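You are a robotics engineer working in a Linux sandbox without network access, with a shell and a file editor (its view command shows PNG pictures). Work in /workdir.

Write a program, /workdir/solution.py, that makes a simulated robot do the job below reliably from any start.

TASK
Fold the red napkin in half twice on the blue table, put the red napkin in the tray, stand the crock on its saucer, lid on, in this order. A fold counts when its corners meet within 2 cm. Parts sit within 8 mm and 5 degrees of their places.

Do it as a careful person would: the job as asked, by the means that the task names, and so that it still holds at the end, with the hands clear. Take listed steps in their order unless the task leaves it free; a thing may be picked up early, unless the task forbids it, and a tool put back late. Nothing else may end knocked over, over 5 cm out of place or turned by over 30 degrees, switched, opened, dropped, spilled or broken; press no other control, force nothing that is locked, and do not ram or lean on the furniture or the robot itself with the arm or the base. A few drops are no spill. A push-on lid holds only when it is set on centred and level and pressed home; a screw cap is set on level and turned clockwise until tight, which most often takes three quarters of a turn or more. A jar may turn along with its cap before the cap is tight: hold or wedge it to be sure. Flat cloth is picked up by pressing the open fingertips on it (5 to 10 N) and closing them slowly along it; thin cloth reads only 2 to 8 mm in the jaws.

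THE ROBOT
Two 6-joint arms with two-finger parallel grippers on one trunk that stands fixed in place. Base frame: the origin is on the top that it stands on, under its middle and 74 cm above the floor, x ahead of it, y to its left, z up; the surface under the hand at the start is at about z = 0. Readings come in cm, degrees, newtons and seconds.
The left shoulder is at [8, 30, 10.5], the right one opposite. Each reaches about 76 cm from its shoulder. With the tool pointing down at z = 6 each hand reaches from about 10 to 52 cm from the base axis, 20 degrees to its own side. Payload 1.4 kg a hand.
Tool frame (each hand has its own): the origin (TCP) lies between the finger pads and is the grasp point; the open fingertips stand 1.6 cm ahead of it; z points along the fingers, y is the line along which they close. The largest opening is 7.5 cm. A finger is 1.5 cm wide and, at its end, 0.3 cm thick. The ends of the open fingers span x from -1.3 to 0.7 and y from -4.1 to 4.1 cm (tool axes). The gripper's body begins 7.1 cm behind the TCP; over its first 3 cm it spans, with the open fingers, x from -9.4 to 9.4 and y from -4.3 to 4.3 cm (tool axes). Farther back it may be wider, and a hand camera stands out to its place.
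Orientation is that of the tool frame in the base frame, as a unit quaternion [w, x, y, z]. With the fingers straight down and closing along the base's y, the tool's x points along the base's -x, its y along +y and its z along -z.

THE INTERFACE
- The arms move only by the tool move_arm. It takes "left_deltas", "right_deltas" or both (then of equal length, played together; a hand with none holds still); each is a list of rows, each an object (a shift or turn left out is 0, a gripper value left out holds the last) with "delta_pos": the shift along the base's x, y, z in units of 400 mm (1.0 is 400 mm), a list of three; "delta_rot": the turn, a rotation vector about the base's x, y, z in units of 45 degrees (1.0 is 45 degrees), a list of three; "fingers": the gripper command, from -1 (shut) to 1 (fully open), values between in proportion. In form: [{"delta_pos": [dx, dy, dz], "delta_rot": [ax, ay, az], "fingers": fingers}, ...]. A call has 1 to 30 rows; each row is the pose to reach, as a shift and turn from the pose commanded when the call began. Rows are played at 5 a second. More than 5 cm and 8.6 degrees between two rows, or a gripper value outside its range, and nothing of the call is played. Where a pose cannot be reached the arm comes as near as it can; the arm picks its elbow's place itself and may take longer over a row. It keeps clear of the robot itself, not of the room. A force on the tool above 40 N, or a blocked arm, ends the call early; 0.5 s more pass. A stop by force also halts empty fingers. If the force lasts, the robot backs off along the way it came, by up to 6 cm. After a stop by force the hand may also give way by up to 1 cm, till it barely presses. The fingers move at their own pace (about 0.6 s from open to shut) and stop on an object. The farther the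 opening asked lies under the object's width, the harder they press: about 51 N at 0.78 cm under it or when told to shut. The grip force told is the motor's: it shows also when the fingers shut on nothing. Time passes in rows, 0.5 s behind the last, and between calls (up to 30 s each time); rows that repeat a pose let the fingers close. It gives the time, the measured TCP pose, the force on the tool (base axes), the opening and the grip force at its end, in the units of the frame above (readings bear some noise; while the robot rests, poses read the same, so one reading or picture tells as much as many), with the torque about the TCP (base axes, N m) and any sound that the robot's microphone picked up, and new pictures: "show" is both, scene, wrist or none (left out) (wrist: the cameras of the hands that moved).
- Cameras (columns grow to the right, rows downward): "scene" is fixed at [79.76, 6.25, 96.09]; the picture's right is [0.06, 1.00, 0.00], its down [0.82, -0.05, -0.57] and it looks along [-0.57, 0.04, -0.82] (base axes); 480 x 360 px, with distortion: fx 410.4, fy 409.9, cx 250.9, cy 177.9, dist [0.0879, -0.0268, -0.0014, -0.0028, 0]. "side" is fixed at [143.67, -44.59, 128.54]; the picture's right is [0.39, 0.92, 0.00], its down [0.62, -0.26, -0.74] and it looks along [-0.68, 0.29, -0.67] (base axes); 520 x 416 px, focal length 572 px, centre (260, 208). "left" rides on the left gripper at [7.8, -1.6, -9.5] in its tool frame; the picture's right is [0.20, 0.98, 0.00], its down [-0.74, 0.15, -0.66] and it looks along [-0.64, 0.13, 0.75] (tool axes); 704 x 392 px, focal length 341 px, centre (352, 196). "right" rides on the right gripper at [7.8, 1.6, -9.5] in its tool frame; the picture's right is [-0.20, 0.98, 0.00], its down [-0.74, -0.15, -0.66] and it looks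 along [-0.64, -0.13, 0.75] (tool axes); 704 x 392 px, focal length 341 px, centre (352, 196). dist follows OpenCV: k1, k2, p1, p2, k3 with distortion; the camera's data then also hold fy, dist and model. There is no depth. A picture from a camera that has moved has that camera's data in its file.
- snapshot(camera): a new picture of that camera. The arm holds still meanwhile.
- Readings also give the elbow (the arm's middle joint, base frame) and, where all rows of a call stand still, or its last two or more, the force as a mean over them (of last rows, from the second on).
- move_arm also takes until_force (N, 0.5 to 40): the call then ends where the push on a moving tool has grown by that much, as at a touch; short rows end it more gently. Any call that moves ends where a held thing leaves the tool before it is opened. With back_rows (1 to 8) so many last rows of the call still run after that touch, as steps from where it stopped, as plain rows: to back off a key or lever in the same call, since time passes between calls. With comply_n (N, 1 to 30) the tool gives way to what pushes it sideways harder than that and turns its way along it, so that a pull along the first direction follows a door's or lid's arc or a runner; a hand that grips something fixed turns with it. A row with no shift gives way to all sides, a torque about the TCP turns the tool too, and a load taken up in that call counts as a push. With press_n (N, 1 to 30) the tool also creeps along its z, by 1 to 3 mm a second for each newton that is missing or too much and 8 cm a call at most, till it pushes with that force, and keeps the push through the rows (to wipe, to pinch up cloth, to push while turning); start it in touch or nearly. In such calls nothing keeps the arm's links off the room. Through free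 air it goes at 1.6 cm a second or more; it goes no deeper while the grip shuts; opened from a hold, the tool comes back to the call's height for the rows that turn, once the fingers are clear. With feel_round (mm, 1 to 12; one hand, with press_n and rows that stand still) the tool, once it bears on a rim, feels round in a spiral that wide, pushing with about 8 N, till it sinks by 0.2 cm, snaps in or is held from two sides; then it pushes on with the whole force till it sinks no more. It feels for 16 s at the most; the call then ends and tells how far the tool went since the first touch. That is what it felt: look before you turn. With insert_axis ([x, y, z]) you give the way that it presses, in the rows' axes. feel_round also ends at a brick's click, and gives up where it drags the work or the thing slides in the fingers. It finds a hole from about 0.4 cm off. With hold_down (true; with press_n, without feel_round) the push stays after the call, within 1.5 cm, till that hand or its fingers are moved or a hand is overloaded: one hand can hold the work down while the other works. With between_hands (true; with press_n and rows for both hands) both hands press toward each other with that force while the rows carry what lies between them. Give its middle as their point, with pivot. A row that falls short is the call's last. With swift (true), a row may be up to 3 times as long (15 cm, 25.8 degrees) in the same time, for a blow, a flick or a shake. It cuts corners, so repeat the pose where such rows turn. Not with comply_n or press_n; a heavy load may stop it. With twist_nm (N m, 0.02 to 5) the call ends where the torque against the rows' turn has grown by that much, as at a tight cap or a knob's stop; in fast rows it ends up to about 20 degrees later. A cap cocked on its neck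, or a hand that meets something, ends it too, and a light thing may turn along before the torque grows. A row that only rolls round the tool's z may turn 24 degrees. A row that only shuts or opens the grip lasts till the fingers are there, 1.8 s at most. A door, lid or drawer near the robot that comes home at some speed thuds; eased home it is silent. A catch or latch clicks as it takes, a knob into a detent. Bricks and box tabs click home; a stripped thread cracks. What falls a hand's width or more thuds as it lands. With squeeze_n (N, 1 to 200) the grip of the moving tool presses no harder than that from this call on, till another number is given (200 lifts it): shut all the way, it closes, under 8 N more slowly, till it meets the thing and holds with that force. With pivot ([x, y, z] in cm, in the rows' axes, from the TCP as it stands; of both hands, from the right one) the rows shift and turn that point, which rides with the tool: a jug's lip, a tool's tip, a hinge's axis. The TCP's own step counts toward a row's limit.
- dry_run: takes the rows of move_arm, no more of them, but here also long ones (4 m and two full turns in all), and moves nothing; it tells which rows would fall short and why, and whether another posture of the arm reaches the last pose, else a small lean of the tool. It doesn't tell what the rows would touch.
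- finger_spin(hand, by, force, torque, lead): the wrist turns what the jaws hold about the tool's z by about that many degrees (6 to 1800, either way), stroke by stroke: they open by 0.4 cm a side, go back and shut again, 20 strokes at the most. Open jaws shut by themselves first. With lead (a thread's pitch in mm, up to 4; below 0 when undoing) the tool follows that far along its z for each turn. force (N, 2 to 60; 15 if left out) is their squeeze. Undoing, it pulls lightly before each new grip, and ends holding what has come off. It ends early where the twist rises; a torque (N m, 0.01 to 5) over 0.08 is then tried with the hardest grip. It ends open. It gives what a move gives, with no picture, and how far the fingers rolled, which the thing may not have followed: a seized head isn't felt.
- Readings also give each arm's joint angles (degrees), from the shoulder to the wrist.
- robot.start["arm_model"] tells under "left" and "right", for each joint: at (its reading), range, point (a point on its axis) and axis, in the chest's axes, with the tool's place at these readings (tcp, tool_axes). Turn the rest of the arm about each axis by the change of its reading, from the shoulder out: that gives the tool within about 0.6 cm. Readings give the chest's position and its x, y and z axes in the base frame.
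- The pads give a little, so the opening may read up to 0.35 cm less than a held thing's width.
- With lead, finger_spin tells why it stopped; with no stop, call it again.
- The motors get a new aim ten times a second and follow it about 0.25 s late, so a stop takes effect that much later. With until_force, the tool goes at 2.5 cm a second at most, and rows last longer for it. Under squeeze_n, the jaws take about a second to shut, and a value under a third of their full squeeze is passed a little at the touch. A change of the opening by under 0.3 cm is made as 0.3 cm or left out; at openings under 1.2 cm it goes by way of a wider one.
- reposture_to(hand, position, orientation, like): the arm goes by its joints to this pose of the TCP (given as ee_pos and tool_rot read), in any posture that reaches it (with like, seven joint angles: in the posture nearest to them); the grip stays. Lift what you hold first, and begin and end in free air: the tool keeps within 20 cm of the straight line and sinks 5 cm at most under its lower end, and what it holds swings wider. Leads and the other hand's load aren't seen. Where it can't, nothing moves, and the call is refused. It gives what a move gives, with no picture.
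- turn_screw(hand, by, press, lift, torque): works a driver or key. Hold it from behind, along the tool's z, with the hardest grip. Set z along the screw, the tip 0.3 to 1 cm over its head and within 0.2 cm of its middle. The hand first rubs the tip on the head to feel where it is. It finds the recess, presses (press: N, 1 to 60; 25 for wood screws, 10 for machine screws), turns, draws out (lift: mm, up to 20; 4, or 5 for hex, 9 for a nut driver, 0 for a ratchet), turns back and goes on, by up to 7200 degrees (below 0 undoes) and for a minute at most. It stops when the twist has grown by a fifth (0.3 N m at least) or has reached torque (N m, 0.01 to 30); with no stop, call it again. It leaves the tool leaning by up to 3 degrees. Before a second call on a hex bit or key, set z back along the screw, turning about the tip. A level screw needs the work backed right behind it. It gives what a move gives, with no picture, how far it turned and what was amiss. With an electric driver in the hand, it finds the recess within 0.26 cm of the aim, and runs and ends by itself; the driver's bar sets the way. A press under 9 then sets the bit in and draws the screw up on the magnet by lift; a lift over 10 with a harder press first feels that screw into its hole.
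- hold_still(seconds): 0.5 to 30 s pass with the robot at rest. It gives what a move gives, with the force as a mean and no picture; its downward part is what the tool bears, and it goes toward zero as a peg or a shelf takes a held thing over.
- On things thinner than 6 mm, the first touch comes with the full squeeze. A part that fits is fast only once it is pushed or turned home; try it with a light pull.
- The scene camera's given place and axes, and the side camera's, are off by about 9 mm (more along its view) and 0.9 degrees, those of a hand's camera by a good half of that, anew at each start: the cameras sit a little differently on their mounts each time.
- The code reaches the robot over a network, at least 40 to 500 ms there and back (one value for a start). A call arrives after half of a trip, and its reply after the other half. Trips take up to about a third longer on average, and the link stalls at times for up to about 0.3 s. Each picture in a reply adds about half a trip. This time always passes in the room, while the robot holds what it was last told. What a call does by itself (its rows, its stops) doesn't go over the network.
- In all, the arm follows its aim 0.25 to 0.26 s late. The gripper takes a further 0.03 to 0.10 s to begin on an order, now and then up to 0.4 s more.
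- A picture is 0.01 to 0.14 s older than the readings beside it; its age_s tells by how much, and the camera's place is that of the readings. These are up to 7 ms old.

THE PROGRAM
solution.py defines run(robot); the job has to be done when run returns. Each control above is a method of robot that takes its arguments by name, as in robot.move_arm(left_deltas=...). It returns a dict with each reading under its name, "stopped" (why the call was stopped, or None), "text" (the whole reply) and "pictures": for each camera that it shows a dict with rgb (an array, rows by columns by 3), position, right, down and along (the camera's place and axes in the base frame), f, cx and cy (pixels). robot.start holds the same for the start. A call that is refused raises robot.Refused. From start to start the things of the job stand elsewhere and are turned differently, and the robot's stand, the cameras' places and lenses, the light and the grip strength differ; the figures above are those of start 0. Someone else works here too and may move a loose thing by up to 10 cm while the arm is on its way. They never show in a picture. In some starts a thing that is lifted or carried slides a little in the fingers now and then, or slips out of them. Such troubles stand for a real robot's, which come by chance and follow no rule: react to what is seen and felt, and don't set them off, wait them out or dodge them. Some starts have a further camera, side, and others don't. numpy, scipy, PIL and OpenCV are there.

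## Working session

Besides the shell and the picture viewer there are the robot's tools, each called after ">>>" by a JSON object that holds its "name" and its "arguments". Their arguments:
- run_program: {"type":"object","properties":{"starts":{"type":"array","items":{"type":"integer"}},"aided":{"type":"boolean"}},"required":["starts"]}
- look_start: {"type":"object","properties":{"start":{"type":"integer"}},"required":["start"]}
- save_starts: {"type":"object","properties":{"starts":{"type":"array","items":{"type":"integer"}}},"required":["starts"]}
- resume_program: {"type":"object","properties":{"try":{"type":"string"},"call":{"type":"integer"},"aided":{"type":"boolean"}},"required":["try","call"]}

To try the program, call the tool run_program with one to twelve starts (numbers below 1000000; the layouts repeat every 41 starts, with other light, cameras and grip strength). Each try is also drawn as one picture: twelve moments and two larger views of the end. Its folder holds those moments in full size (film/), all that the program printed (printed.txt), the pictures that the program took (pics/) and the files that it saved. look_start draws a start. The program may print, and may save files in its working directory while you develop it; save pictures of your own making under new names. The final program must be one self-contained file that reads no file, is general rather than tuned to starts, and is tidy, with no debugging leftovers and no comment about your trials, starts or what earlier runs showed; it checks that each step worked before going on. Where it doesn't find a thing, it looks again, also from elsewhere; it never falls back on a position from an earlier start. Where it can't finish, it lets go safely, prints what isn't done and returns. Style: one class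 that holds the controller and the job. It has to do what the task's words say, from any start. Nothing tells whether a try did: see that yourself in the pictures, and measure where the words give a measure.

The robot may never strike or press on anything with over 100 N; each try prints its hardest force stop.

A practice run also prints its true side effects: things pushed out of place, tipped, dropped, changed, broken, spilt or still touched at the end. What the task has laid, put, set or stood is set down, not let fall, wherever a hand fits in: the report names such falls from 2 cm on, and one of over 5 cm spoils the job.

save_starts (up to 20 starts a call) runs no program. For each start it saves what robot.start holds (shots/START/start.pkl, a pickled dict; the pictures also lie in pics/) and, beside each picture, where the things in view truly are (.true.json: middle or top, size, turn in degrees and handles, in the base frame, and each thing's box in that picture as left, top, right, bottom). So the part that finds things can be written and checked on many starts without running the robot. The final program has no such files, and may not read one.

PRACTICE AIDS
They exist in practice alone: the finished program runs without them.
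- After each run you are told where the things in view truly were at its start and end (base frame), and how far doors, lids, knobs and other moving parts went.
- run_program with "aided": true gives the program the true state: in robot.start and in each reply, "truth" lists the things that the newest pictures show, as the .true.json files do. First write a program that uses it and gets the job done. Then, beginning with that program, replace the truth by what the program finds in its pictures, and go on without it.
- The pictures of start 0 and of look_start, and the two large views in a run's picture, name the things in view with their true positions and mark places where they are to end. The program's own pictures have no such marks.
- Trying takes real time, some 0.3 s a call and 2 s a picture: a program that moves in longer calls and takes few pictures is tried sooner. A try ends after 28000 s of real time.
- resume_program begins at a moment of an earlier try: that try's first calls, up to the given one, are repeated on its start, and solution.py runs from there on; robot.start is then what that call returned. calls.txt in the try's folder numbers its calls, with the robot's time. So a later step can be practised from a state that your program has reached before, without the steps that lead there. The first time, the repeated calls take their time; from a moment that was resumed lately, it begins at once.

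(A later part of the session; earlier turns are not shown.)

```bash
cd /workdir; cat dev/p4_base.py
```

```text
# ---------------------------------------------------------------- controller and job

class Unfinished(Exception):
    """A step of the job could not be done."""


REST = {"left": vec(20, -15, 65, 80, 0, 0), "right": vec(-20, -15, 65, 80, 0, 0)}
SWEEP = [vec(az, -10, 65, 82, 28 * way, 105 * way) for az, way in ((-10, -1), (30, 1), (70, -1), (-30, 1), (20, 0), (85, 1))]
HOME = joints("left", vec(39, 30, 11), DOWN)  # the posture at which the tool's place reads true
SPREAD = np.r_[0.4, 0.4, 0.4, 2.3, 1.3, 2.2, np.full(3, 0.38), np.full(3, 0.35), np.full(3, 0.17)]


class Job:
    def __init__(self, robot):
        self.robot = robot
        self.state = robot.start
        self.errors = {h: np.zeros(15) for h in HANDS}
        self.errors.update(scene=np.zeros(6), side=np.zeros(6))
        self.aim = {h: self.reading(h) for h in HANDS}
        self.jaws = {h: 7.5 for h in HANDS}
        self.adrift = set()  # hands whose aim is known only roughly, since a row fell short
        self.holding = set()  # hands that have pinched the napkin and not let it go
        self.places = {}
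        self.disturbed = False  # whether a thing has been moved since room for the napkin was chosen
        self.loose = None  # where the open corner of the folded napkin lies
        self.lookouts = {}
        self.blues = {}  # of each camera, the bluest colour in each of its pictures

    # ------------------------------------------------------------ moving

    def reading(self, hand):
        return vec(*self.state[hand + "_ee_pos"]), from_quat(self.state[hand + "_tool_rot"])

    def angles(self, hand):
        return joints(hand, *self.reading(hand))

    def pose(self, hand):
        return self.true(hand, self.angles(hand))

    def shift(self, hand, e):
        return forward(hand, HOME)[0] - forward(hand, HOME + e[:6])[0] + e[12:]

    def true(self, hand, q, errors=None):
        """Where the tool truly is at these readings; the errors are of joints, camera mount and tool."""
        e = self.errors[hand] if errors is None else errors
        p, R = forward(hand, q + e[:6])
        return p + self.shift(hand, e), R

    def width(self, hand):
        return self.state[hand + "_width"]

    def posture(self, hand, p, R):
        """Joint readings that truly put the tool at p, turned as nearly to R as the arm reaches; or None."""
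        offsets = self.errors[hand][:6]
        p = p - self.shift(hand, self.errors[hand])
        axis = np.cross(vec(*(p[:2] - BASE[hand]), 0), UP)
        for extra in sorted(np.arange(-70, 125, 1.5), key=abs):
            leaning = turn(axis, extra) @ R
            q = joints(hand, p, leaning)
            for _ in range(3):
                if abs(q[5]) > 113:
                    leaning = turn(leaning[:, 2], math.copysign(112, q[5]) - q[5]) @ leaning
                    q = joints(hand, p, leaning)
            if slack(q - offsets) > 0 and unhindered(hand, q):
                return q - offsets
        return None

    def command(self, hand, p, R):
        q = self.posture(hand, p, R)
        if q is None:
            raise Unfinished("a place is out of reach")
        return q

    def exactly(self, hand, p, R, margin=1.0):
        """The arm's balls if it reaches this very pose, else None."""
        q = joints(hand, p - self.shift(hand, self.errors[hand]), R)
        if slack(q - self.errors[hand][:6]) > margin and unhindered(hand, q):
            return body(hand, q)
        return None

    def leeway(self, poses):
        """The least shift along x that brings all of these (hand, place, turn) into reach."""
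        for x in sorted(np.arange(-15, 15.1, 1.5), key=lambda x: abs(x - 0.1)):
            if all(self.posture(hand, p + (x, 0, 0), R) is not None for hand, p, R in poses):
                return vec(x, 0, 0)
        raise Unfinished("a place is out of reach")

    def within_reach(self, hand, p, R):
        """This pose of an empty hand, shifted along x as far as need be, or else with the tool upright."""
        try:
            return p + self.leeway([(hand, p, R)]), R
        except Unfinished:
            R = tool(heading(p[:2] - BASE[hand]))
            return p + self.leeway([(hand, p, R)]), R

    def play(self, tracks, jaws=None, rest=0, **options):
        """Send each hand through its joint angles, a row each; jaws gives openings in cm, one or one a row."""
        count = max(len(t) for t in tracks.values()) + rest
        for first in range(0, count, 30):
            rows, aim, widths = {}, {}, {}
            for hand, track in tracks.items():
                p0, R0 = self.aim[hand]
                opening = np.broadcast_to((jaws or {}).get(hand, self.jaws[hand]), count)
                rows[hand + "_deltas"] = []
                for k in range(first, min(count, first + 30)):
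                    p, R = aim[hand] = forward(hand, track[min(k, len(track) - 1)])
                    widths[hand] = float(opening[k])
                    rows[hand + "_deltas"].append({"delta_pos": ((p - p0) / 40).tolist(),
                                                   "delta_rot": (rotvec(R @ R0.T) / 45).tolist(),
                                                   "fingers": min(1.0, widths[hand] / 3.75 - 1)})
            try:
                self.state = self.robot.move_arm(**rows, **options)
            except self.robot.Refused as refusal:
                raise Unfinished(f"a move was refused ({refusal})") from refusal
            self.aim.update(aim)
            self.jaws.update(widths)
            if self.state["stopped"] or "out of reach" in self.state["text"]:
                for hand in tracks:
                    if self.state["stopped"] or "short by 0.0 cm" not in self.state["text"]:
                        self.aim[hand] = self.reading(hand)
                    else:
                        self.aim[hand] = self.aim[hand][0], self.reading(hand)[1]
                if not self.state["stopped"]:
                    self.adrift.update(tracks)
                return False
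        return True

    def thin(self, routes, step):
        """Rows along finely sampled joint routes, none longer than step cm or the matching turn."""
        def resampled(route, marks, way):
            return np.array([np.interp(marks, way, joint) for joint in np.transpose(route)]).T
        routes = {h: resampled(r, np.arange(2 * len(r) - 1) / 2, range(len(r))) for h, r in routes.items()}
        lengths = []
        for hand, route in routes.items():
            poses = [forward(hand, q) for q in route]
            lengths.append([max(np.linalg.norm(b[0] - a[0]) / step,
                                np.linalg.norm(rotvec(b[1] @ a[1].T)) / max(7.5, 1.65 * step))
                            for a, b in zip(poses, poses[1:])])
        way = np.r_[0, np.cumsum(np.max(lengths, axis=0) + 1e-6)]
        marks = np.linspace(0, way[-1], math.ceil(way[-1]) + 1)[1:]
        return {h: resampled(r, marks, way) for h, r in routes.items()}

    def aimed(self, hand):
        return joints(hand, *self.aim[hand])

    def route(self, hand, goal):
        """Joint angles on the way to these, with the hand kept up."""
        route = np.linspace(self.aimed(hand), goal, 21)
        floor = min(forward(hand, route[0])[0][2], forward(hand, goal)[0][2], 14)
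        for q in route[1:-1]:
            while forward(hand, q)[0][2] < floor and q[1] > -30:
                q[1] -= 1
        return route

    def swing(self, goals, jaws=None, step=8.0, **options):
        """Go by the joints to these angles, with empty hands; by way of their rest if the arms would come close."""
        left, right = (self.route(h, goals.get(h, self.aimed(h)))[2:-2:2] for h in HANDS)
        idle = [h for h in HANDS if h not in self.holding]
        if idle and min(gap(body("left", a), body("right", b)) for a, b in zip(left, right)) < APART - 1:
            self.play(self.thin({h: self.route(h, REST[h]) for h in idle}, step), swift=True)
        return self.play(self.thin({h: self.route(h, q) for h, q in goals.items()}, step), jaws, swift=step > 4.6, **options)

    def rest(self, *hands):
        """Take empty hands out of the way."""
        if any(np.abs(self.aimed(h) - REST[h]).max() > 0.1 for h in hands):
            self.swing({h: REST[h] for h in hands})
        for hand in self.adrift.intersection(hands):
            p, R = self.aim[hand] = forward(hand, REST[hand])
            self.state = self.robot.reposture_to(hand=hand, position=p.tolist(), orientation=to_quat(R),
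                                                 like=self.state[hand + "_joint angles"])
            self.adrift.remove(hand)

    def glide(self, ways, jaws=None, step=4.0, **options):
        """Take each hand in straight lines through its list of true poses."""
        routes = {}
        for hand, way in ways.items():
            way = [self.true(hand, self.aimed(hand))] + list(way)
            route = [self.aimed(hand)]
            for (p0, R0), (p1, R1) in zip(way, way[1:]):
                spin = rotvec(R1 @ R0.T)
                for s in np.linspace(0, 1, 9)[1:]:
                    R = Rotation.from_rotvec(spin * s, degrees=True).as_matrix() @ R0
                    q = self.posture(hand, p0 + (p1 - p0) * s, R)
                    route.append(route[-1] if q is None else q)
            routes[hand] = route
        return self.play(self.thin(routes, step), jaws, **options)

    def settle(self, goals, within=0.15, tries=3):
        """Take out what the soft joints lag behind these true poses."""
        for _ in range(tries):
            tracks = {}
            for hand, (p, R) in goals.items():
                q = self.posture(hand, p, R)
                if q is not None and np.linalg.norm(self.pose(hand)[0] - p) > within:
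                    tracks[hand] = [self.aimed(hand) + np.clip(q - self.angles(hand), -2, 2)]
                    tracks[hand][0][3] = min(tracks[hand][0][3], 87.0)
            if not tracks or not self.play(tracks):
                break

    def hold(self, jaws, rows=1, **options):
        return self.play({h: [self.aimed(h)] * rows for h in jaws}, jaws, **options)

    # ------------------------------------------------------------ seeing

    def placed(self, view, errors=None):
        """The view with its camera where it truly was."""
        e = self.errors[view["name"]] if errors is None else errors
        if view["name"] in HANDS:
            p, R = self.true(view["name"], view["q"], e)
            at, axes = self.mount(view["name"], e)
            return dict(view, at=p + R @ at, axes=axes @ R.T)
        spin = Rotation.from_rotvec(e[3:], degrees=True).as_matrix()
        return dict(view, at=view["given"][0] + e[:3], axes=view["given"][1] @ spin.T)

    def mount(self, hand, errors=None):
        e = self.errors[hand] if errors is None else errors
        return CAMERA_AT[hand] + e[6:9], CAMERA_AXES[hand] @ Rotation.from_rotvec(e[9:12], degrees=True).as_matrix().T

    def view(self, name, picture):
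        rgb = np.asarray(picture["rgb"])
        smooth = cv2.GaussianBlur(rgb.astype(np.float32), (0, 0), 0.8)
        view = {"name": name, "rgb": rgb, "f": picture["f"], "fy": picture.get("fy", picture["f"]),
                "cx": picture["cx"], "cy": picture["cy"], "dist": picture.get("dist"),
                "given": (vec(*picture["position"]), np.array([picture["right"], picture["down"], picture["along"]])),
                "colours": log_colours(rgb), "warm": smooth[..., 0] - smooth[..., 2], "free": np.ones(rgb.shape[:2], np.uint8)}
        self.blues.setdefault(name, []).append(bluest(view["colours"]))
        self.paint(view)
        if name in HANDS:
            view["q"], view["width"] = self.angles(name), self.width(name)
            view["free"] = unhidden(*self.mount(name), view["width"], 7 if self.errors[name].any() else 20)
        return self.placed(view)

    def paint(self, view):
        """Tell the materials in a picture by comparison with the table, the bluest thing in its camera's first pictures."""
        seen, known = bluest(view["colours"]), max(self.blues[view["name"]][:5], key=blueness)
        view["tints"] = view["colours"] - (seen if abs(blueness(seen - known)) < 0.1 else known)
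        view["is"] = materials(view["tints"])

    def look(self, name):
        return self.view(name, self.robot.snapshot(camera=name)["pictures"][name])

    def lookout_table(self, hand):
        """Random postures at base angle 0 from which the hand camera looks downward."""
        if hand not in self.lookouts:
            rng = np.random.default_rng(0)
            rows = []
            for q in rng.uniform([0, -28, 32, 55, -55, -112], [0, 65, 125, 82, 55, 112], (4000, 6)):
                p, R = forward(hand, q)
                at, axes = p + R @ CAMERA_AT[hand], CAMERA_AXES[hand] @ R.T
                if p[2] > 13 and at[2] > 17 and axes[2, 2] < -0.45 and p[0] > 16:
                    rows.append((q, at - vec(*BASE[hand], 0), axes, p[2]))
            self.lookouts[hand] = [np.array(column) for column in zip(*rows)]
        return self.lookouts[hand]

    def lookout(self, hand, points, width, unlike=(), other=None, above=13):
        """Joint angles from which the hand camera shows these points best."""
        qs, at, axes, height = self.lookout_table(hand)
        free = unhidden(*self.mount(hand), width, 18)
        free[:14], free[-14:], free[:, :14], free[:, -14:] = 0, 0, 0, 0
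        local = points[::1 + len(points) // 24] - vec(*BASE[hand], 0)
        ranked = []
        for az in np.clip(heading(local.mean(0)) + np.arange(-30, 31, 10), -95, 95):
            sight = (local @ turn(UP, az))[None] - at[:, None]
            d = sight @ axes.transpose(0, 2, 1)
            uv = (vec(352, 196) + 340.7 * d[..., :2] / np.maximum(d[..., 2:], 0.5)).astype(int)
            seen = free[np.clip(uv[..., 1], 0, 391), np.clip(uv[..., 0], 0, 703)]
            far = np.linalg.norm(sight, axis=2)
            merit = (seen * np.minimum(1, 30 / far) * (sight[..., 2] / far) ** 2).mean(1) * seen.mean(1) ** 2
            q = qs + vec(az, 0, 0, 0, 0, 0)
            score = merit * np.exp(-np.abs(q - self.aimed(hand)).max(1) / 400) * (height > above)
            for used in unlike:
                score = score * step_up(np.abs(q - used).max(1), 0, 110)
            order = np.argsort(-score)
            ranked += [(score[i], q[i]) for i in np.r_[order[:40], order[40:600:8]]]
        others = body(OTHER[hand], self.aimed(OTHER[hand]) if other is None else other)
        for score, q in sorted(ranked, key=lambda r: -r[0]):
            way = np.linspace(q, self.aimed(hand), 7)[:5]
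            if all(gap(body(hand, on_way), others) > APART + 1 and unhindered(hand, on_way) for on_way in way):
                return q - self.errors[hand][:6]
        return REST[hand]

    # ------------------------------------------------------------ finding the things, and the arms' errors

    def visit(self, goals, width=7.5):
        """Pictures from the hand cameras at these joint angles."""
        self.swing(goals, {h: width for h in goals}, step=9.0, rest=1)
        return [self.look(h) for h in goals]

    def find_things(self, views):
        taken = []
        for name, room in (("tray", 15), ("saucer", 8), ("lid", 7), ("crock", 7), ("napkin", 0)):
            self.places[name] = spot(views, name, taken)
            if self.places[name] is not None:
                taken.append((self.places[name], room))
        return len(taken) == 5

    def survey(self):
        """Find every thing, and fit the errors of joints and cameras to the things' outlines."""
        views = [self.view(n, p) for n, p in self.state["pictures"].items()]
        self.glide({h: [(self.pose(h)[0] + 5 * UP, turn(self.pose(h)[1][:, 1], -15) @ self.pose(h)[1])] for h in HANDS})
        for k, posture in enumerate(SWEEP):
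            views += self.visit({h: posture * MIRROR[h] for h in HANDS})
            if k in (1, 2):
                views += [self.look(n) for n in ("scene", "side") if n in self.robot.start["pictures"]]
            for view in views if k else ():
                self.paint(view)
            if k and self.find_things(views):
                break
        else:
            raise Unfinished("not found: " + ", ".join(n for n, p in self.places.items() if p is None))
        self.calibrate(views, (30, 14, 7))
        used = {h: [v["q"] for v in views if v["name"] == h] for h in HANDS}
        for k in range(4):
            goals = {}
            for hand in HANDS:
                near = sorted(STUFF, key=lambda n: np.linalg.norm(self.places[n][:2] - BASE[hand]))
                near = [n for n in near if np.linalg.norm(self.places[n][:2] - BASE[hand]) < 48] or near[:1]
                name = near[k % len(near)]
                goals[hand] = self.lookout(hand, outline(name, self.places[name])[::4], 7.5, used[hand][1:],
                                           goals.get(OTHER[hand], REST[OTHER[hand]]))
                used[hand].append(goals[hand])
            views += self.visit(goals)
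        self.calibrate(views, (14, 7, 4))
        self.inside = table_top([self.placed(v) for v in views])

    def spotted(self, views, name):
        """A thing's rough place in these pictures, away from the other things; or None."""
        others = [n for n in STUFF if n != name and name != "napkin"]
        return spot(views, name, [(self.places[n], 15 if n == "tray" else 4) for n in others])

    def search(self, name):
        """Look round the table for a thing whose place is not known any more."""
        self.rest(*HANDS)
        views = [self.look("scene")]
        for posture in SWEEP:
            views += self.visit({h: posture * MIRROR[h] for h in HANDS}, 0.0)
            found = self.spotted(views, name)
            if found is not None:
                self.places[name] = found
                return
        raise Unfinished(f"the {name} is not to be seen")

    def watch(self, view, names=STUFF):
        """Follow the rigid things that a picture of the scene shows away from their places; which they are."""
        moved = []
        for name in names:
            found = measure([view], name, self.places[name])
            rough = self.spotted([view], name) if found is None else None
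            found = found if rough is None else measure([view], name, rough)
            if found is not None and 1.5 < np.linalg.norm((found - self.places[name])[:2]) < 13:
                self.places[name] = found
                moved.append(name)
        self.disturbed |= bool(moved)
        return moved

    def calibrate(self, views, reaches):
        """Least squares over the errors of arms and cameras and the places of the rigid things."""
        names = list(self.errors) + list(STUFF)
        value = lambda n: self.errors[n] if n in self.errors else self.places[n]
        ends = np.cumsum([len(value(n)) for n in names])
        part = {n: np.arange(end - len(value(n)), end) for n, end in zip(names, ends)}
        x = np.concatenate([value(n) for n in names])
        mean, spread = x.copy(), np.full(len(x), 3.0)
        for n in self.errors:
            mean[part[n]], spread[part[n]] = 0, SPREAD if n in HANDS else 0.6
        spread[[part[n][2] for n in RIMS]] = 0.01
        tips = {(h, side): [] for h in HANDS for side in (-1, 1)}
        for view in views:
            if view["name"] in HANDS and view["width"] > 7.3:
                for side, uv in view.setdefault("tips", fingertips(view)).items():
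                    tips[view["name"], side].append(uv)

        def tip_misfit(hand, side, uv):
            def misfit(x):
                at, axes = self.mount(hand, x[part[hand]])
                return (project(dict(HAND_LENS, at=at, axes=axes), tip_point(side, 7.5))[0] - uv) / 1.2
            return misfit, part[hand][6:12], 99.0, 1.0

        def rim_misfit(view, reach):
            now = self.placed(view, x[part[view["name"]]])
            seen = {n: rim_edges(now, n, x[part[n]], reach if view["name"] in HANDS else reach / 2) for n in STUFF}
            seen = {n: s for n, s in seen.items() if len(s[0]) > 7}

            def misfit(x):
                now = self.placed(view, x[part[view["name"]]])
                return np.concatenate([((project(now, outline(n, x[part[n]])[k])[0] - uv) * normal).sum(1)
                                       for n, (k, uv, normal) in seen.items()])
            count = sum(len(s[0]) for s in seen.values())
            noise = 1.5 if view["name"] in HANDS else 0.7
            return misfit, np.concatenate([part[n] for n in [view["name"], *seen]]), reach / 3, \
                min(1, 10 / count) / noise ** 2 if count else 0

        for reach in reaches:
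            terms = [tip_misfit(h, side, np.median(uv, axis=0)) for (h, side), uv in tips.items() if uv]
            terms += [t for t in (rim_misfit(v, reach) for v in views) if t[3]]
            slopes = [np.transpose([(f(x + 0.01 * (np.arange(len(x)) == i)) - f(x)) * 100 for i in used])
                      for f, used, _, _ in terms]
            for _ in range(6):
                H, g = np.diag(spread ** -2), (x - mean) / spread ** 2
                for (f, used, scale, weight), J in zip(terms, slopes):
                    r = f(x)
                    w = weight / (1 + (r / scale) ** 2)
                    H[np.ix_(used, used)] += J.T @ (J * w[:, None])
                    g[used] += J.T @ (w * r)
                x = x - np.linalg.solve(H, g)
        for n in names:
            value(n)[:] = x[part[n]]
```

```bash
cd /workdir; cat dev/p2_vision.py dev/p7_crock.py
```

```text
# ---------------------------------------------------------------- cameras and colours

CAMERA_AT = {"left": vec(7.83, -1.6, -9.5), "right": vec(7.83, 1.6, -9.5)}
CAMERA_AXES = {"left": np.array([[0.203, 0.979, 0], [-0.739, 0.153, -0.656], [-0.642, 0.133, 0.755]]),
               "right": np.array([[-0.203, 0.979, 0], [-0.739, -0.153, -0.656], [-0.642, -0.133, 0.755]])}
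HAND_LENS = {"f": 340.7, "fy": 340.7, "cx": 352.0, "cy": 196.0, "dist": None}
FINGER = np.array([[0.6, 0, 1.7], [0.6, 0.4, 1.7], [-0.7, 0, 1.7], [0.6, 2.9, -5.9], [0.6, 0, -7.1],
                   [0.6, 2.9, -7.1], [-7, 0, -7.1], [-7, 2.9, -7.1]])


def project(view, points):
    """Pixels and depths of points."""
    d = (np.asarray(points, float) - view["at"]) @ view["axes"].T
    depth = d[..., 2]
    x, y = d[..., 0] / np.maximum(depth, 0.5), d[..., 1] / np.maximum(depth, 0.5)
    if view["dist"] is not None:
        k1, k2, p1, p2, k3 = view["dist"]
        r2 = np.minimum(x * x + y * y, 1.5)
        k = 1 + r2 * (k1 + r2 * (k2 + r2 * k3))
        x, y = x * k + 2 * p1 * x * y + p2 * (r2 + 2 * x * x), y * k + p1 * (r2 + 2 * y * y) + 2 * p2 * x * y
    return np.stack([view["cx"] + view["f"] * x, view["cy"] + view["fy"] * y], -1), depth


def sample(image, uv, fill=0):
    uv = np.clip(np.asarray(uv, np.float32) - 0.5, -9, 9999)
    if uv.ndim == 2:
        return sample(image, uv[None] + 0.5, fill)[0]
    return cv2.remap(image, uv[..., 0], uv[..., 1], cv2.INTER_LINEAR, borderValue=(fill,) * 4)


def plane(origin, step, shape, z):
    """Points of a level grid; rows run along x and columns along y."""
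    i, j = np.indices(shape)
    return np.dstack([origin[0] + i * step, origin[1] + j * step, np.full(shape, float(z))])


def unhidden(at, axes, width, margin):
    """Pixels of a hand camera (placed in the tool frame) that the fingers leave free."""
    free = np.ones((392, 704), np.uint8)
    for side in (-1, 1):
        uv = project(dict(HAND_LENS, at=at, axes=axes), (FINGER + [0, width / 2, 0]) * [1, side, 1])[0]
        cv2.fillConvexPoly(free, cv2.convexHull(uv.astype(np.int32)), 0)
    free[335:, 150:570] = 0
    return cv2.erode(free, np.ones((2 * margin + 1,) * 2, np.uint8))


def log_colours(rgb):
    """Log red/green, log blue/green and log brightness."""
    log = np.log(cv2.GaussianBlur(rgb.astype(np.float32), (0, 0), 0.6) + 4)
    return np.dstack([log[..., 0] - log[..., 1], log[..., 2] - log[..., 1], log[..., 1]])


def blueness(colour):
    return colour[..., 1] - colour[..., 0]


def bluest(colours):
    """The colour of the bluest large part of a picture."""
    coarse = colours[::3, ::3]
    lit = coarse[coarse[..., 2] >= min(4.0, np.median(coarse[..., 2]))]
    return np.median(lit[blueness(lit) > np.percentile(blueness(lit), 95) - 0.15], axis=0)


def step_up(x, lo, hi):
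    return np.clip((x - lo) / (hi - lo), 0, 1)


def materials(t):
    """How much each pixel looks like each material, by its log colour less the table's."""
    a, b, light = t[..., 0], t[..., 1], t[..., 2]
    redness, warmth = a + 1.3 * b, a - b
    lit = step_up(light, -1.5, -1.1)
    return {"table": step_up(-warmth, -0.22, -0.12) * step_up(light, -0.9, -0.6),
            "clay": step_up(a, 0.45, 0.58) * step_up(-b, 0.28, 0.38) * step_up(-redness, -0.45, -0.3) * lit,
            "rust": step_up(a, 0.32, 0.45) * step_up(-b, 0.15, 0.25) * step_up(-redness, -0.5, -0.35) * lit,
            "wood": step_up(-b, 0.3, 0.4) * step_up(a, 0.24, 0.3) * step_up(-a, -0.6, -0.5) * step_up(light, -0.8, -0.5),
            "cream": step_up(-b, 0.08, 0.15) * step_up(b, -0.42, -0.35) * step_up(-a, -0.36, -0.3) * step_up(light, -0.1, 0.15),
            "glaze": step_up(-b, 0.15, 0.22) * step_up(b, -0.48, -0.4) * step_up(-a, -0.42, -0.35) * lit,
            "red": step_up(redness, 0.25, 0.45) * step_up(a, 0.45, 0.6) * step_up(light + a, -1.1, -0.7)}


# ---------------------------------------------------------------- the tray and the crockery

SIZES = {"saucer": (7.0, 1.6), "lid": (5.4, 4.0), "crock": (5.3, 6.5)}  # radius and height
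RIMS = {"saucer": (7.0, 1.5), "lid": (5.4, 1.2), "crock": (4.75, 6.5)}  # the same of the edge that is measured
# Of a grasp: how far aside and how high it lies, its depth past the TCP, the opening before and the least after it.
GRASPS = {"crock": (5.0, 5.3, 0.3, 3.2, 0.1), "lid": (0.0, 3.4, 0.7, 5.0, 0.8)}
WELL, SEAT = 0.5, 5.7  # height of the crock's foot on the saucer, and of the lid's foot over the crock's
TRAY = (12.5, 2.0)  # mean half side and height of its rim
STUFF = {"saucer": "cream", "lid": "clay", "crock": "glaze", "tray": "wood"}  # what lies inside that edge
MAP_ORIGIN, MAP_STEP, MAP_SHAPE = (-12.0, -100.0), 0.5, (200, 400)


def ring(middle, radius, z=0.0):
    a = np.linspace(0, 2 * np.pi, 48, endpoint=False)
    return np.c_[middle[0] + radius * np.cos(a), middle[1] + radius * np.sin(a), np.full(48, z)]


def outline(name, place):
    """Points round a thing's rim; place is its foot's x, y and z or, of the tray, x, y, turn and excess length."""
    if name in RIMS:
        return ring(place, RIMS[name][0], place[2] + RIMS[name][1])
    s = np.linspace(-0.85, 0.85, 16)
    one = np.ones(16)
    rim = np.vstack([np.c_[one, s], np.c_[-s, one], np.c_[-one, -s], np.c_[s, -one]])
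    rim = rim * (TRAY[0] + vec(1, -1) * place[3])
    return np.c_[rim, np.full(64, TRAY[1])] @ turn(UP, place[2]).T + vec(place[0], place[1], 0)


def overhead(view, kinds, z):
    """Material maps of a picture, drawn on the level at height z; zero where it shows nothing."""
    points = plane(MAP_ORIGIN, MAP_STEP, MAP_SHAPE, z)
    uv, depth = project(view, points)
    steep = (view["at"][2] - z) / np.linalg.norm(points - view["at"], axis=2)
    seen = sample(view["free"].astype(np.float32), uv) * (depth > 3) * (steep > 0.35)
    return [(sample(view["is"][k], uv) * seen).astype(np.float32) for k in kinds]


def band(image, inner, outer):
    r = np.hypot(*(np.indices((41, 41)) - 20.0)) * MAP_STEP
    kernel = ((r >= inner) & (r <= outer)).astype(np.float32)
    return cv2.filter2D(image, -1, kernel / kernel.sum(), borderType=cv2.BORDER_CONSTANT)


def likeness(view, name):
    """Map of how well the picture shows the thing at each place, from 0 to 1."""
    if name == "crock":
        glaze, rust, table = overhead(view, ("glaze", "rust", "table"), 6.3)
        fit = np.clip(band(glaze - table - rust, 0, 4), 0, 1) * np.minimum(1, 3 * band(rust, 4.4, 6.2))
        return np.clip(fit, 0, 1) * np.clip(2.5 * band(table, 6.5, 8.5), 0, 1)
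    if name == "napkin":
        red, table = overhead(view, ("red", "table"), 2)
        return np.clip(4 * band(red, 0, 6), 0, 1) * np.clip(1 - band(table, 0, 4), 0, 1)
    stuff, table = overhead(view, (STUFF[name], "table"), 1.5)
    if name == "tray":
        return np.clip(band(stuff - 2 * table, 0, 10), 0, 1)
    r = RIMS[name][0]
    return np.clip(band(stuff - table, 0, r - 0.5), 0, 1) * np.clip(1.3 * band(table - stuff, r + 0.8, r + 2.5), 0, 1)


def spot(views, name, taken=()):
    """Where the pictures best agree on a thing, or None."""
    maps = [likeness(v, name) for v in views]
    xy = plane(MAP_ORIGIN, MAP_STEP, MAP_SHAPE, 0)[..., :2]
    total = cv2.GaussianBlur(sum(cv2.dilate(m, np.ones((7, 7))) ** 2 for m in maps), (0, 0), 3)
    for place, radius in taken:
        total[np.linalg.norm(xy - place[:2], axis=2) < radius] = 0
    peak = xy[np.unravel_index(total.argmax(), total.shape)]
    weight = sum(m ** 3 for m in maps) * (np.linalg.norm(xy - peak, axis=2) < (8 if name == "tray" else 4))
    if total.max() < 0.15 or weight.sum() <= 0:
        return None
    place = (xy * weight[..., None]).sum((0, 1)) / weight.sum()
    return tray_turn(views, place) if name == "tray" else vec(*place, 0)


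def tray_turn(views, near):
    """The tray's middle and turn, from a rough middle."""
    evidence = sum(w - t for w, t in (overhead(v, ("wood", "table"), 1.5) for v in views))
    i, j = np.round((near - MAP_ORIGIN) / MAP_STEP).astype(int)
    patch = np.tanh(np.pad(evidence, 50)[i:i + 101, j:j + 101])
    grid = (np.indices((69, 69)) - 34.0).transpose(1, 2, 0) * MAP_STEP
    best = (-np.inf,)
    for angle in range(-45, 45, 3):
        inside = np.abs(grid @ turn(UP, angle)[:2, :2]).max(2) < TRAY[0]
        fit = cv2.matchTemplate(patch, inside.astype(np.float32), cv2.TM_CCORR)
        shift = np.array(np.unravel_index(fit.argmax(), fit.shape)) - 16
        best = max(best, (fit.max(), *(MAP_ORIGIN + (np.array([i, j]) + shift) * MAP_STEP), angle))
    return vec(*best[1:], 0)


def rim_edges(view, name, place, reach):
    """Rim points that the picture shows: their indices, pixels and normals."""
    rim = outline(name, place)
    uv, depth = project(view, rim)
    along = project(view, rim + 0.01 * (np.roll(rim, -1, 0) - np.roll(rim, 1, 0)))[0] - uv
    if name == "tray":
        along = project(view, rim + 0.01 * np.repeat(rim[1::16] - rim[::16], 16, axis=0))[0] - uv
    normal = np.c_[-along[:, 1], along[:, 0]] / (np.linalg.norm(along, axis=1)[:, None] + 1e-9)
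    offsets = np.arange(-reach - 4, reach + 4.1, 0.5)
    line = uv[:, None] + normal[:, None] * offsets[:, None]
    warm, free = sample(view["warm"], line), sample(view["free"], line)
    stuff, table = sample(view["is"][STUFF[name]], line), sample(view["is"]["table"], line)
    inner = np.maximum(stuff[:, 2:-14], stuff[:, 5:-11])
    outer = np.maximum(table[:, 16:], warm[:, 16:] < -2)
    if name == "lid":
        outer = np.maximum(outer, sample(view["is"]["glaze"], line)[:, 16:])
    if name == "crock":
        warm, rust = -60 * sample(view["tints"][..., 0], line), sample(view["is"]["rust"], line)
        outer = np.maximum(rust[:, 10:-6], rust[:, 12:-4])
    drop = (warm[:, 6:-10] - warm[:, 10:-6]) * (inner > 0.4) * (outer > 0.4) * free[:, 16:] * free[:, :-16]
    rows = np.arange(len(rim))
    k = np.clip(drop.argmax(1), 1, drop.shape[1] - 2)
    a, m, b = drop[rows, k - 1], drop[rows, k], drop[rows, k + 1]
    found = uv + normal * (offsets[8 + k] + 0.5 * np.clip(0.5 * (a - b) / (a - 2 * m + b - 1e-6), -0.5, 0.5))[:, None]
    # On the near side the wall under the rim would be taken for it.
    outward = rim - vec(place[0], place[1], rim[0, 2])
    sight = view["at"] - rim
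    facing = (outward * sight).sum(1) / np.linalg.norm(outward, axis=1) / sight[:, 2]
    limit = 0.3 if name == "tray" else 1.5
    good = (m > 7) & (depth > 4) & (facing < limit) & (sight[:, 2] > 0.4 * np.linalg.norm(sight, axis=1))
    return rows[good], found[good], normal[good]


def measure(views, name, place):
    """A thing's place fitted to its rim in the pictures, from a rough one; None if it is not there."""
    place = np.array(place, float)
    free = 3 if name == "tray" else 2

    def misfit(x):
        rim = outline(name, np.r_[x, place[free:]])
        return np.concatenate([((project(v, rim[k])[0] - uv) * normal).sum(1) for v, k, uv, normal in seen])
    for reach in (22, 10, 5):
        seen = [(v, *rim_edges(v, name, place, reach)) for v in views]
        if sum(len(s[1]) for s in seen) < 12:
            return None
        fit = optimize.least_squares(misfit, place[:free], loss="cauchy", f_scale=reach / 4)
        place[:free] = fit.x
    snug = np.concatenate([s[1] for s in seen])[np.abs(fit.fun) < 2.5]
    return place if len(set(snug)) >= 14 else None


def fingertips(view):
    """Pixels of the two open fingertips in a hand picture, where they stand out."""
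    grey = cv2.GaussianBlur(view["rgb"].max(2), (0, 0), 0.8).astype(np.float32)
    camera = dict(HAND_LENS, at=CAMERA_AT[view["name"]], axes=CAMERA_AXES[view["name"]])
    found = {}
    for side in (-1, 1):
        u, v = project(camera, tip_point(side, view["width"]))[0].astype(int)
        patch = grey[v - 42:v + 75, u - 55:u + 55]
        dark = np.percentile(patch[-25:], 15)
        level = min(dark + 28, (dark + np.percentile(patch[:40], 30)) / 2)
        count, labels = cv2.connectedComponents((patch < level).astype(np.uint8))
        if not labels[-1].any() or level < dark + 14:
            continue
        rows, cols = np.nonzero(labels == np.bincount(labels[-1][labels[-1] > 0]).argmax())
        top = rows.min()
        if top > 2 and (rows == top + 6).sum() < 18 and 10 < (rows == top + 25).sum() < 42:
            found[side] = vec(cols[rows < top + 3].mean() + u - 54.5, top + v - 42)
    return found


def tip_point(side, width):
    return vec(0.5, side * (width / 2 + 0.22), 1.63)

    # ------------------------------------------------------------ the crockery

    def locate(self, name, hand):
        """Measure from close by where a rigid thing stands, looking for it if it has left its place; the picture that shows it."""
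        used, views = [], []
        for _ in range(6):
            place = self.places[name]
            used.append(self.lookout(hand, outline(name, place)[::4], 0.0, used))
            views += self.visit({hand: used[-1]}, 0.0)
            found = measure(views[-1:], name, place)
            if found is not None and np.linalg.norm(found[:2] - place[:2]) < 1.5:
                self.places[name] = found
                return views[-1]
            if found is None:
                views.append(self.look("scene"))
                found = self.spotted(views, name)
            if found is not None:
                self.places[name] = found
            elif len(used) == 3:
                self.search(name)
        raise Unfinished(f"the {name} is not to be seen")

    def grasp(self, name, hand, side, lean, yaw, place):
        """The tool's pose on the crock's rim or the lid's knob, when its foot is at a place."""
        aside, height, depth = GRASPS[name][:3]
        R = tool(heading(place[:2] - BASE[hand]) + yaw, lean)
        # The fingers widen to one side, and the crock's round wall centres itself on them.
        wider = abs(aside) / 5 * (0.82 - lean / 40) * unit(R[:, 0] * (1, 1, 0))
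        return place + height * UP + side * aside * R[:, 1] - depth * R[:, 2] + wider, R

    def way_over(self, name, hand, start, goal):
        """A way round the arm's base from above one place to above another, just high enough to pass the other things."""
        polar = [(np.linalg.norm(p[:2] - BASE[hand]), heading(p[:2] - BASE[hand])) for p in (start, goal)]
        count = 2 + int(np.linalg.norm(goal[:2] - start[:2]) / 2.5)
        way = np.array([vec(*BASE[hand], 0) + r * turn(UP, a)[:, 0] for r, a in np.linspace(*polar, count)])
        for other in STUFF:
            if other != name:
                top = self.places[other][2] + SIZES[other][1] if other in SIZES else TRAY[1]
                passing = distance_to(other, self.places[other], way[:, :2]) < SIZES[name][0] + 3.5
                way[:, 2] = np.maximum(way[:, 2], top * passing)
        return way + 1.8 * UP

    def plan_move(self, name, start, goal):
        """Hand, side of the rim, lean and first and last yaw with which a thing gets to a goal upright; or None."""
        others = [[*self.places[n][:2], self.places[n][2] + z, r] for n, z, r in (("crock", 2, 6.5), ("lid", 0, 4.5))
                  if n != name and np.linalg.norm(self.places[n][:2] - start[:2]) > 3]

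        def fits(yaw, place):
            balls = self.exactly(hand, *self.grasp(name, hand, side, lean, yaw, place), margin=2.5)
            return balls is not None and gap(balls, rested) > APART and (not others or gap(balls[6:-1], np.array(others)) > 0.3)
        for hand in sorted(HANDS, key=lambda h: max(np.linalg.norm(p[:2] - BASE[h]) for p in (start, goal))):
            rested, way = body(OTHER[hand], REST[OTHER[hand]]), self.way_over(name, hand, start, goal)
            for lean in (0, 5, 10, 15, 20, 25, 30, 35, 40, 45, -10, -20):
                options = []
                for side in (1, -1):
                    first, last = ([yaw for yaw in range(-100, 101, 20) if all(fits(yaw, p + z * UP) for z in (-1, 4))]
                                   for p in (start, goal))
                    options += [(abs(a - b) + abs(a) + abs(b), side, a, b) for a in first for b in last]
                for _, side, a, b in sorted(options)[:40]:
                    if all(map(fits, np.linspace(a, b, len(way)), way)):
                        return hand, side, lean, a, b
        return None

    def move(self, name, goal, base=None):
        """Take the crock or the lid and set its foot down at a goal, perhaps on a base; False if it was missed or lost."""
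        plan = self.plan_move(name, self.places[name], goal)
        if plan is None:
            raise Unfinished(f"the {name} cannot be reached")
        hand, side, lean, first, last = plan
        opening, thinnest = GRASPS[name][3:]
        pose = lambda place, yaw=first: self.grasp(name, hand, side, lean, yaw, place)
        held = lambda: self.holds(hand) and self.width(hand) > thinnest
        start, placed = self.places[name], False
        self.swing({OTHER[hand]: REST[OTHER[hand]], hand: self.command(hand, *self.within_reach(hand, *pose(start + 9 * UP)))},
                   {hand: opening})
        self.glide({hand: [pose(start + 4.2 * UP)]}, step=2.5)
        self.settle({hand: pose(start + 4.2 * UP)}, tries=2)
        seen = measure([self.look(hand)], name, start)
        if not self.watch(self.look("scene")) and (seen is None or np.linalg.norm(seen - start) < 1.5):
            start = start if seen is None else seen
            self.settle({hand: pose(start + 4.2 * UP)})
            if self.nudge({hand: -4.2 * UP}, step=1.0):
                self.settle({hand: pose(start)}, tries=2)
                self.hold({hand: 0}, 2)
        if held():
            way = self.way_over(name, hand, start, goal)
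            self.glide({hand: [pose(way[0])]}, step=1.5)
            self.settle({hand: pose(way[0])}, within=0.4, tries=2)
            sag = (self.true(hand, self.aimed(hand))[0][2] - self.pose(hand)[0][2]) * UP
            poses = [pose(p + sag, yaw) for p, yaw in zip(way, np.linspace(first, last, len(way)))]
            if held() and self.glide({hand: poses[1:]}, step=2.2) and held():
                if base and self.watch(self.look("scene"), [base]):
                    goal = vec(*self.places[base][:2], goal[2])
                    self.glide({hand: [pose(vec(*goal[:2], way[-1][2]) + sag, last)]}, step=2.2)
                self.set_down(name, hand, lambda place: pose(place, last), goal, way[-1][2])
                self.places[name], placed = np.array(goal), True
        self.hold({hand: opening})
        self.nudge({hand: 4 * UP})
        p, R = self.pose(hand)
        self.glide({hand: [self.within_reach(hand, p + 5 * UP, R)]})
        return placed

    def set_down(self, name, hand, pose, goal, height):
        """From above the goal: see how the thing sits in the fingers, centre it and lower it till it stands."""
        over = goal + 1.6 * UP
        self.nudge({hand: (over[2] - height) * UP}, step=1.0)
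        self.settle({hand: pose(over)})
        seen = measure([self.look(hand)], name, over + self.pose(hand)[0] - pose(over)[0])
        if seen is not None and (1.2 if name == "crock" else 0) < np.linalg.norm(seen - over) < 2.5:
            self.settle({hand: (self.pose(hand)[0] + (over - seen) * (1, 1, 0), pose(over)[1])}, within=0.1)
        self.nudge({hand: -2.5 * UP}, step=0.4, rest=1)

    def nearer_hand(self, name):
        return min(HANDS, key=lambda h: np.linalg.norm(self.places[name][:2] - BASE[h]))

    def stack(self, name, base, rise):
        """Set one thing centred on another, its foot so much higher."""
        for _ in range(6):
            if np.linalg.norm((self.places[name] - self.places[base])[:2]) > 5:
                self.locate(base, self.nearer_hand(base))
                self.locate(name, self.nearer_hand(name))
            goal = self.places[base] + rise * UP
            if self.plan_move(name, self.places[name], goal) is None:
                reach = lambda xy: np.linalg.norm(xy - BASE[self.nearer_hand(base)], axis=2)
                self.park(name, lambda xy: np.abs(reach(xy) - 38), goal)
                self.locate(name, self.nearer_hand(name))
            placed = self.move(name, goal, base)
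            view = self.locate(name, self.nearer_hand(name))
            under = measure([view], base, self.places[base]) if base == "saucer" else None
            if under is not None and np.linalg.norm(under - self.places[base]) < 2:
                self.places[base] = under
            if placed and np.linalg.norm((self.places[name] - self.places[base])[:2]) < 0.5:
                return
        raise Unfinished(f"the {name} is not centred on the {base}")

    def park(self, name, cost, goal=None):
        """Stand the crock or the lid at a free place of little cost, from which it gets on to a goal if one is given."""
        xy, room = self.room([n for n in STUFF if n != name])
        cost = cost(xy) + 0.3 * np.linalg.norm(xy - self.places[name][:2], axis=2) + 6 * np.maximum(SIZES[name][0] + 3 - room, 0)
        free = [vec(*p, 0) for p in xy.reshape(-1, 2)[np.argsort(cost.ravel())[:3000:40]]]
        for _ in range(4):
            self.locate(name, self.nearer_hand(name))
            place = next((p for p in free if self.plan_move(name, self.places[name], p)
                          and (goal is None or self.plan_move(name, p, goal))), None)
            if place is None or self.move(name, place):
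                return

    def make_way(self, name):
        """Stand the crock or the lid clear of the napkin and of where that is to be laid out."""
        def cost(xy):
            beside = np.abs((xy - self.middle[:2]) @ self.axes[:2, :2]).max(2) - SIDE / 2 - 3
            apart = np.linalg.norm(xy - self.places["napkin"][:2], axis=2) - 11
            return 6 * np.maximum(SIZES[name][0] + 3 - np.minimum(beside, apart), 0)
        self.park(name, cost)
```

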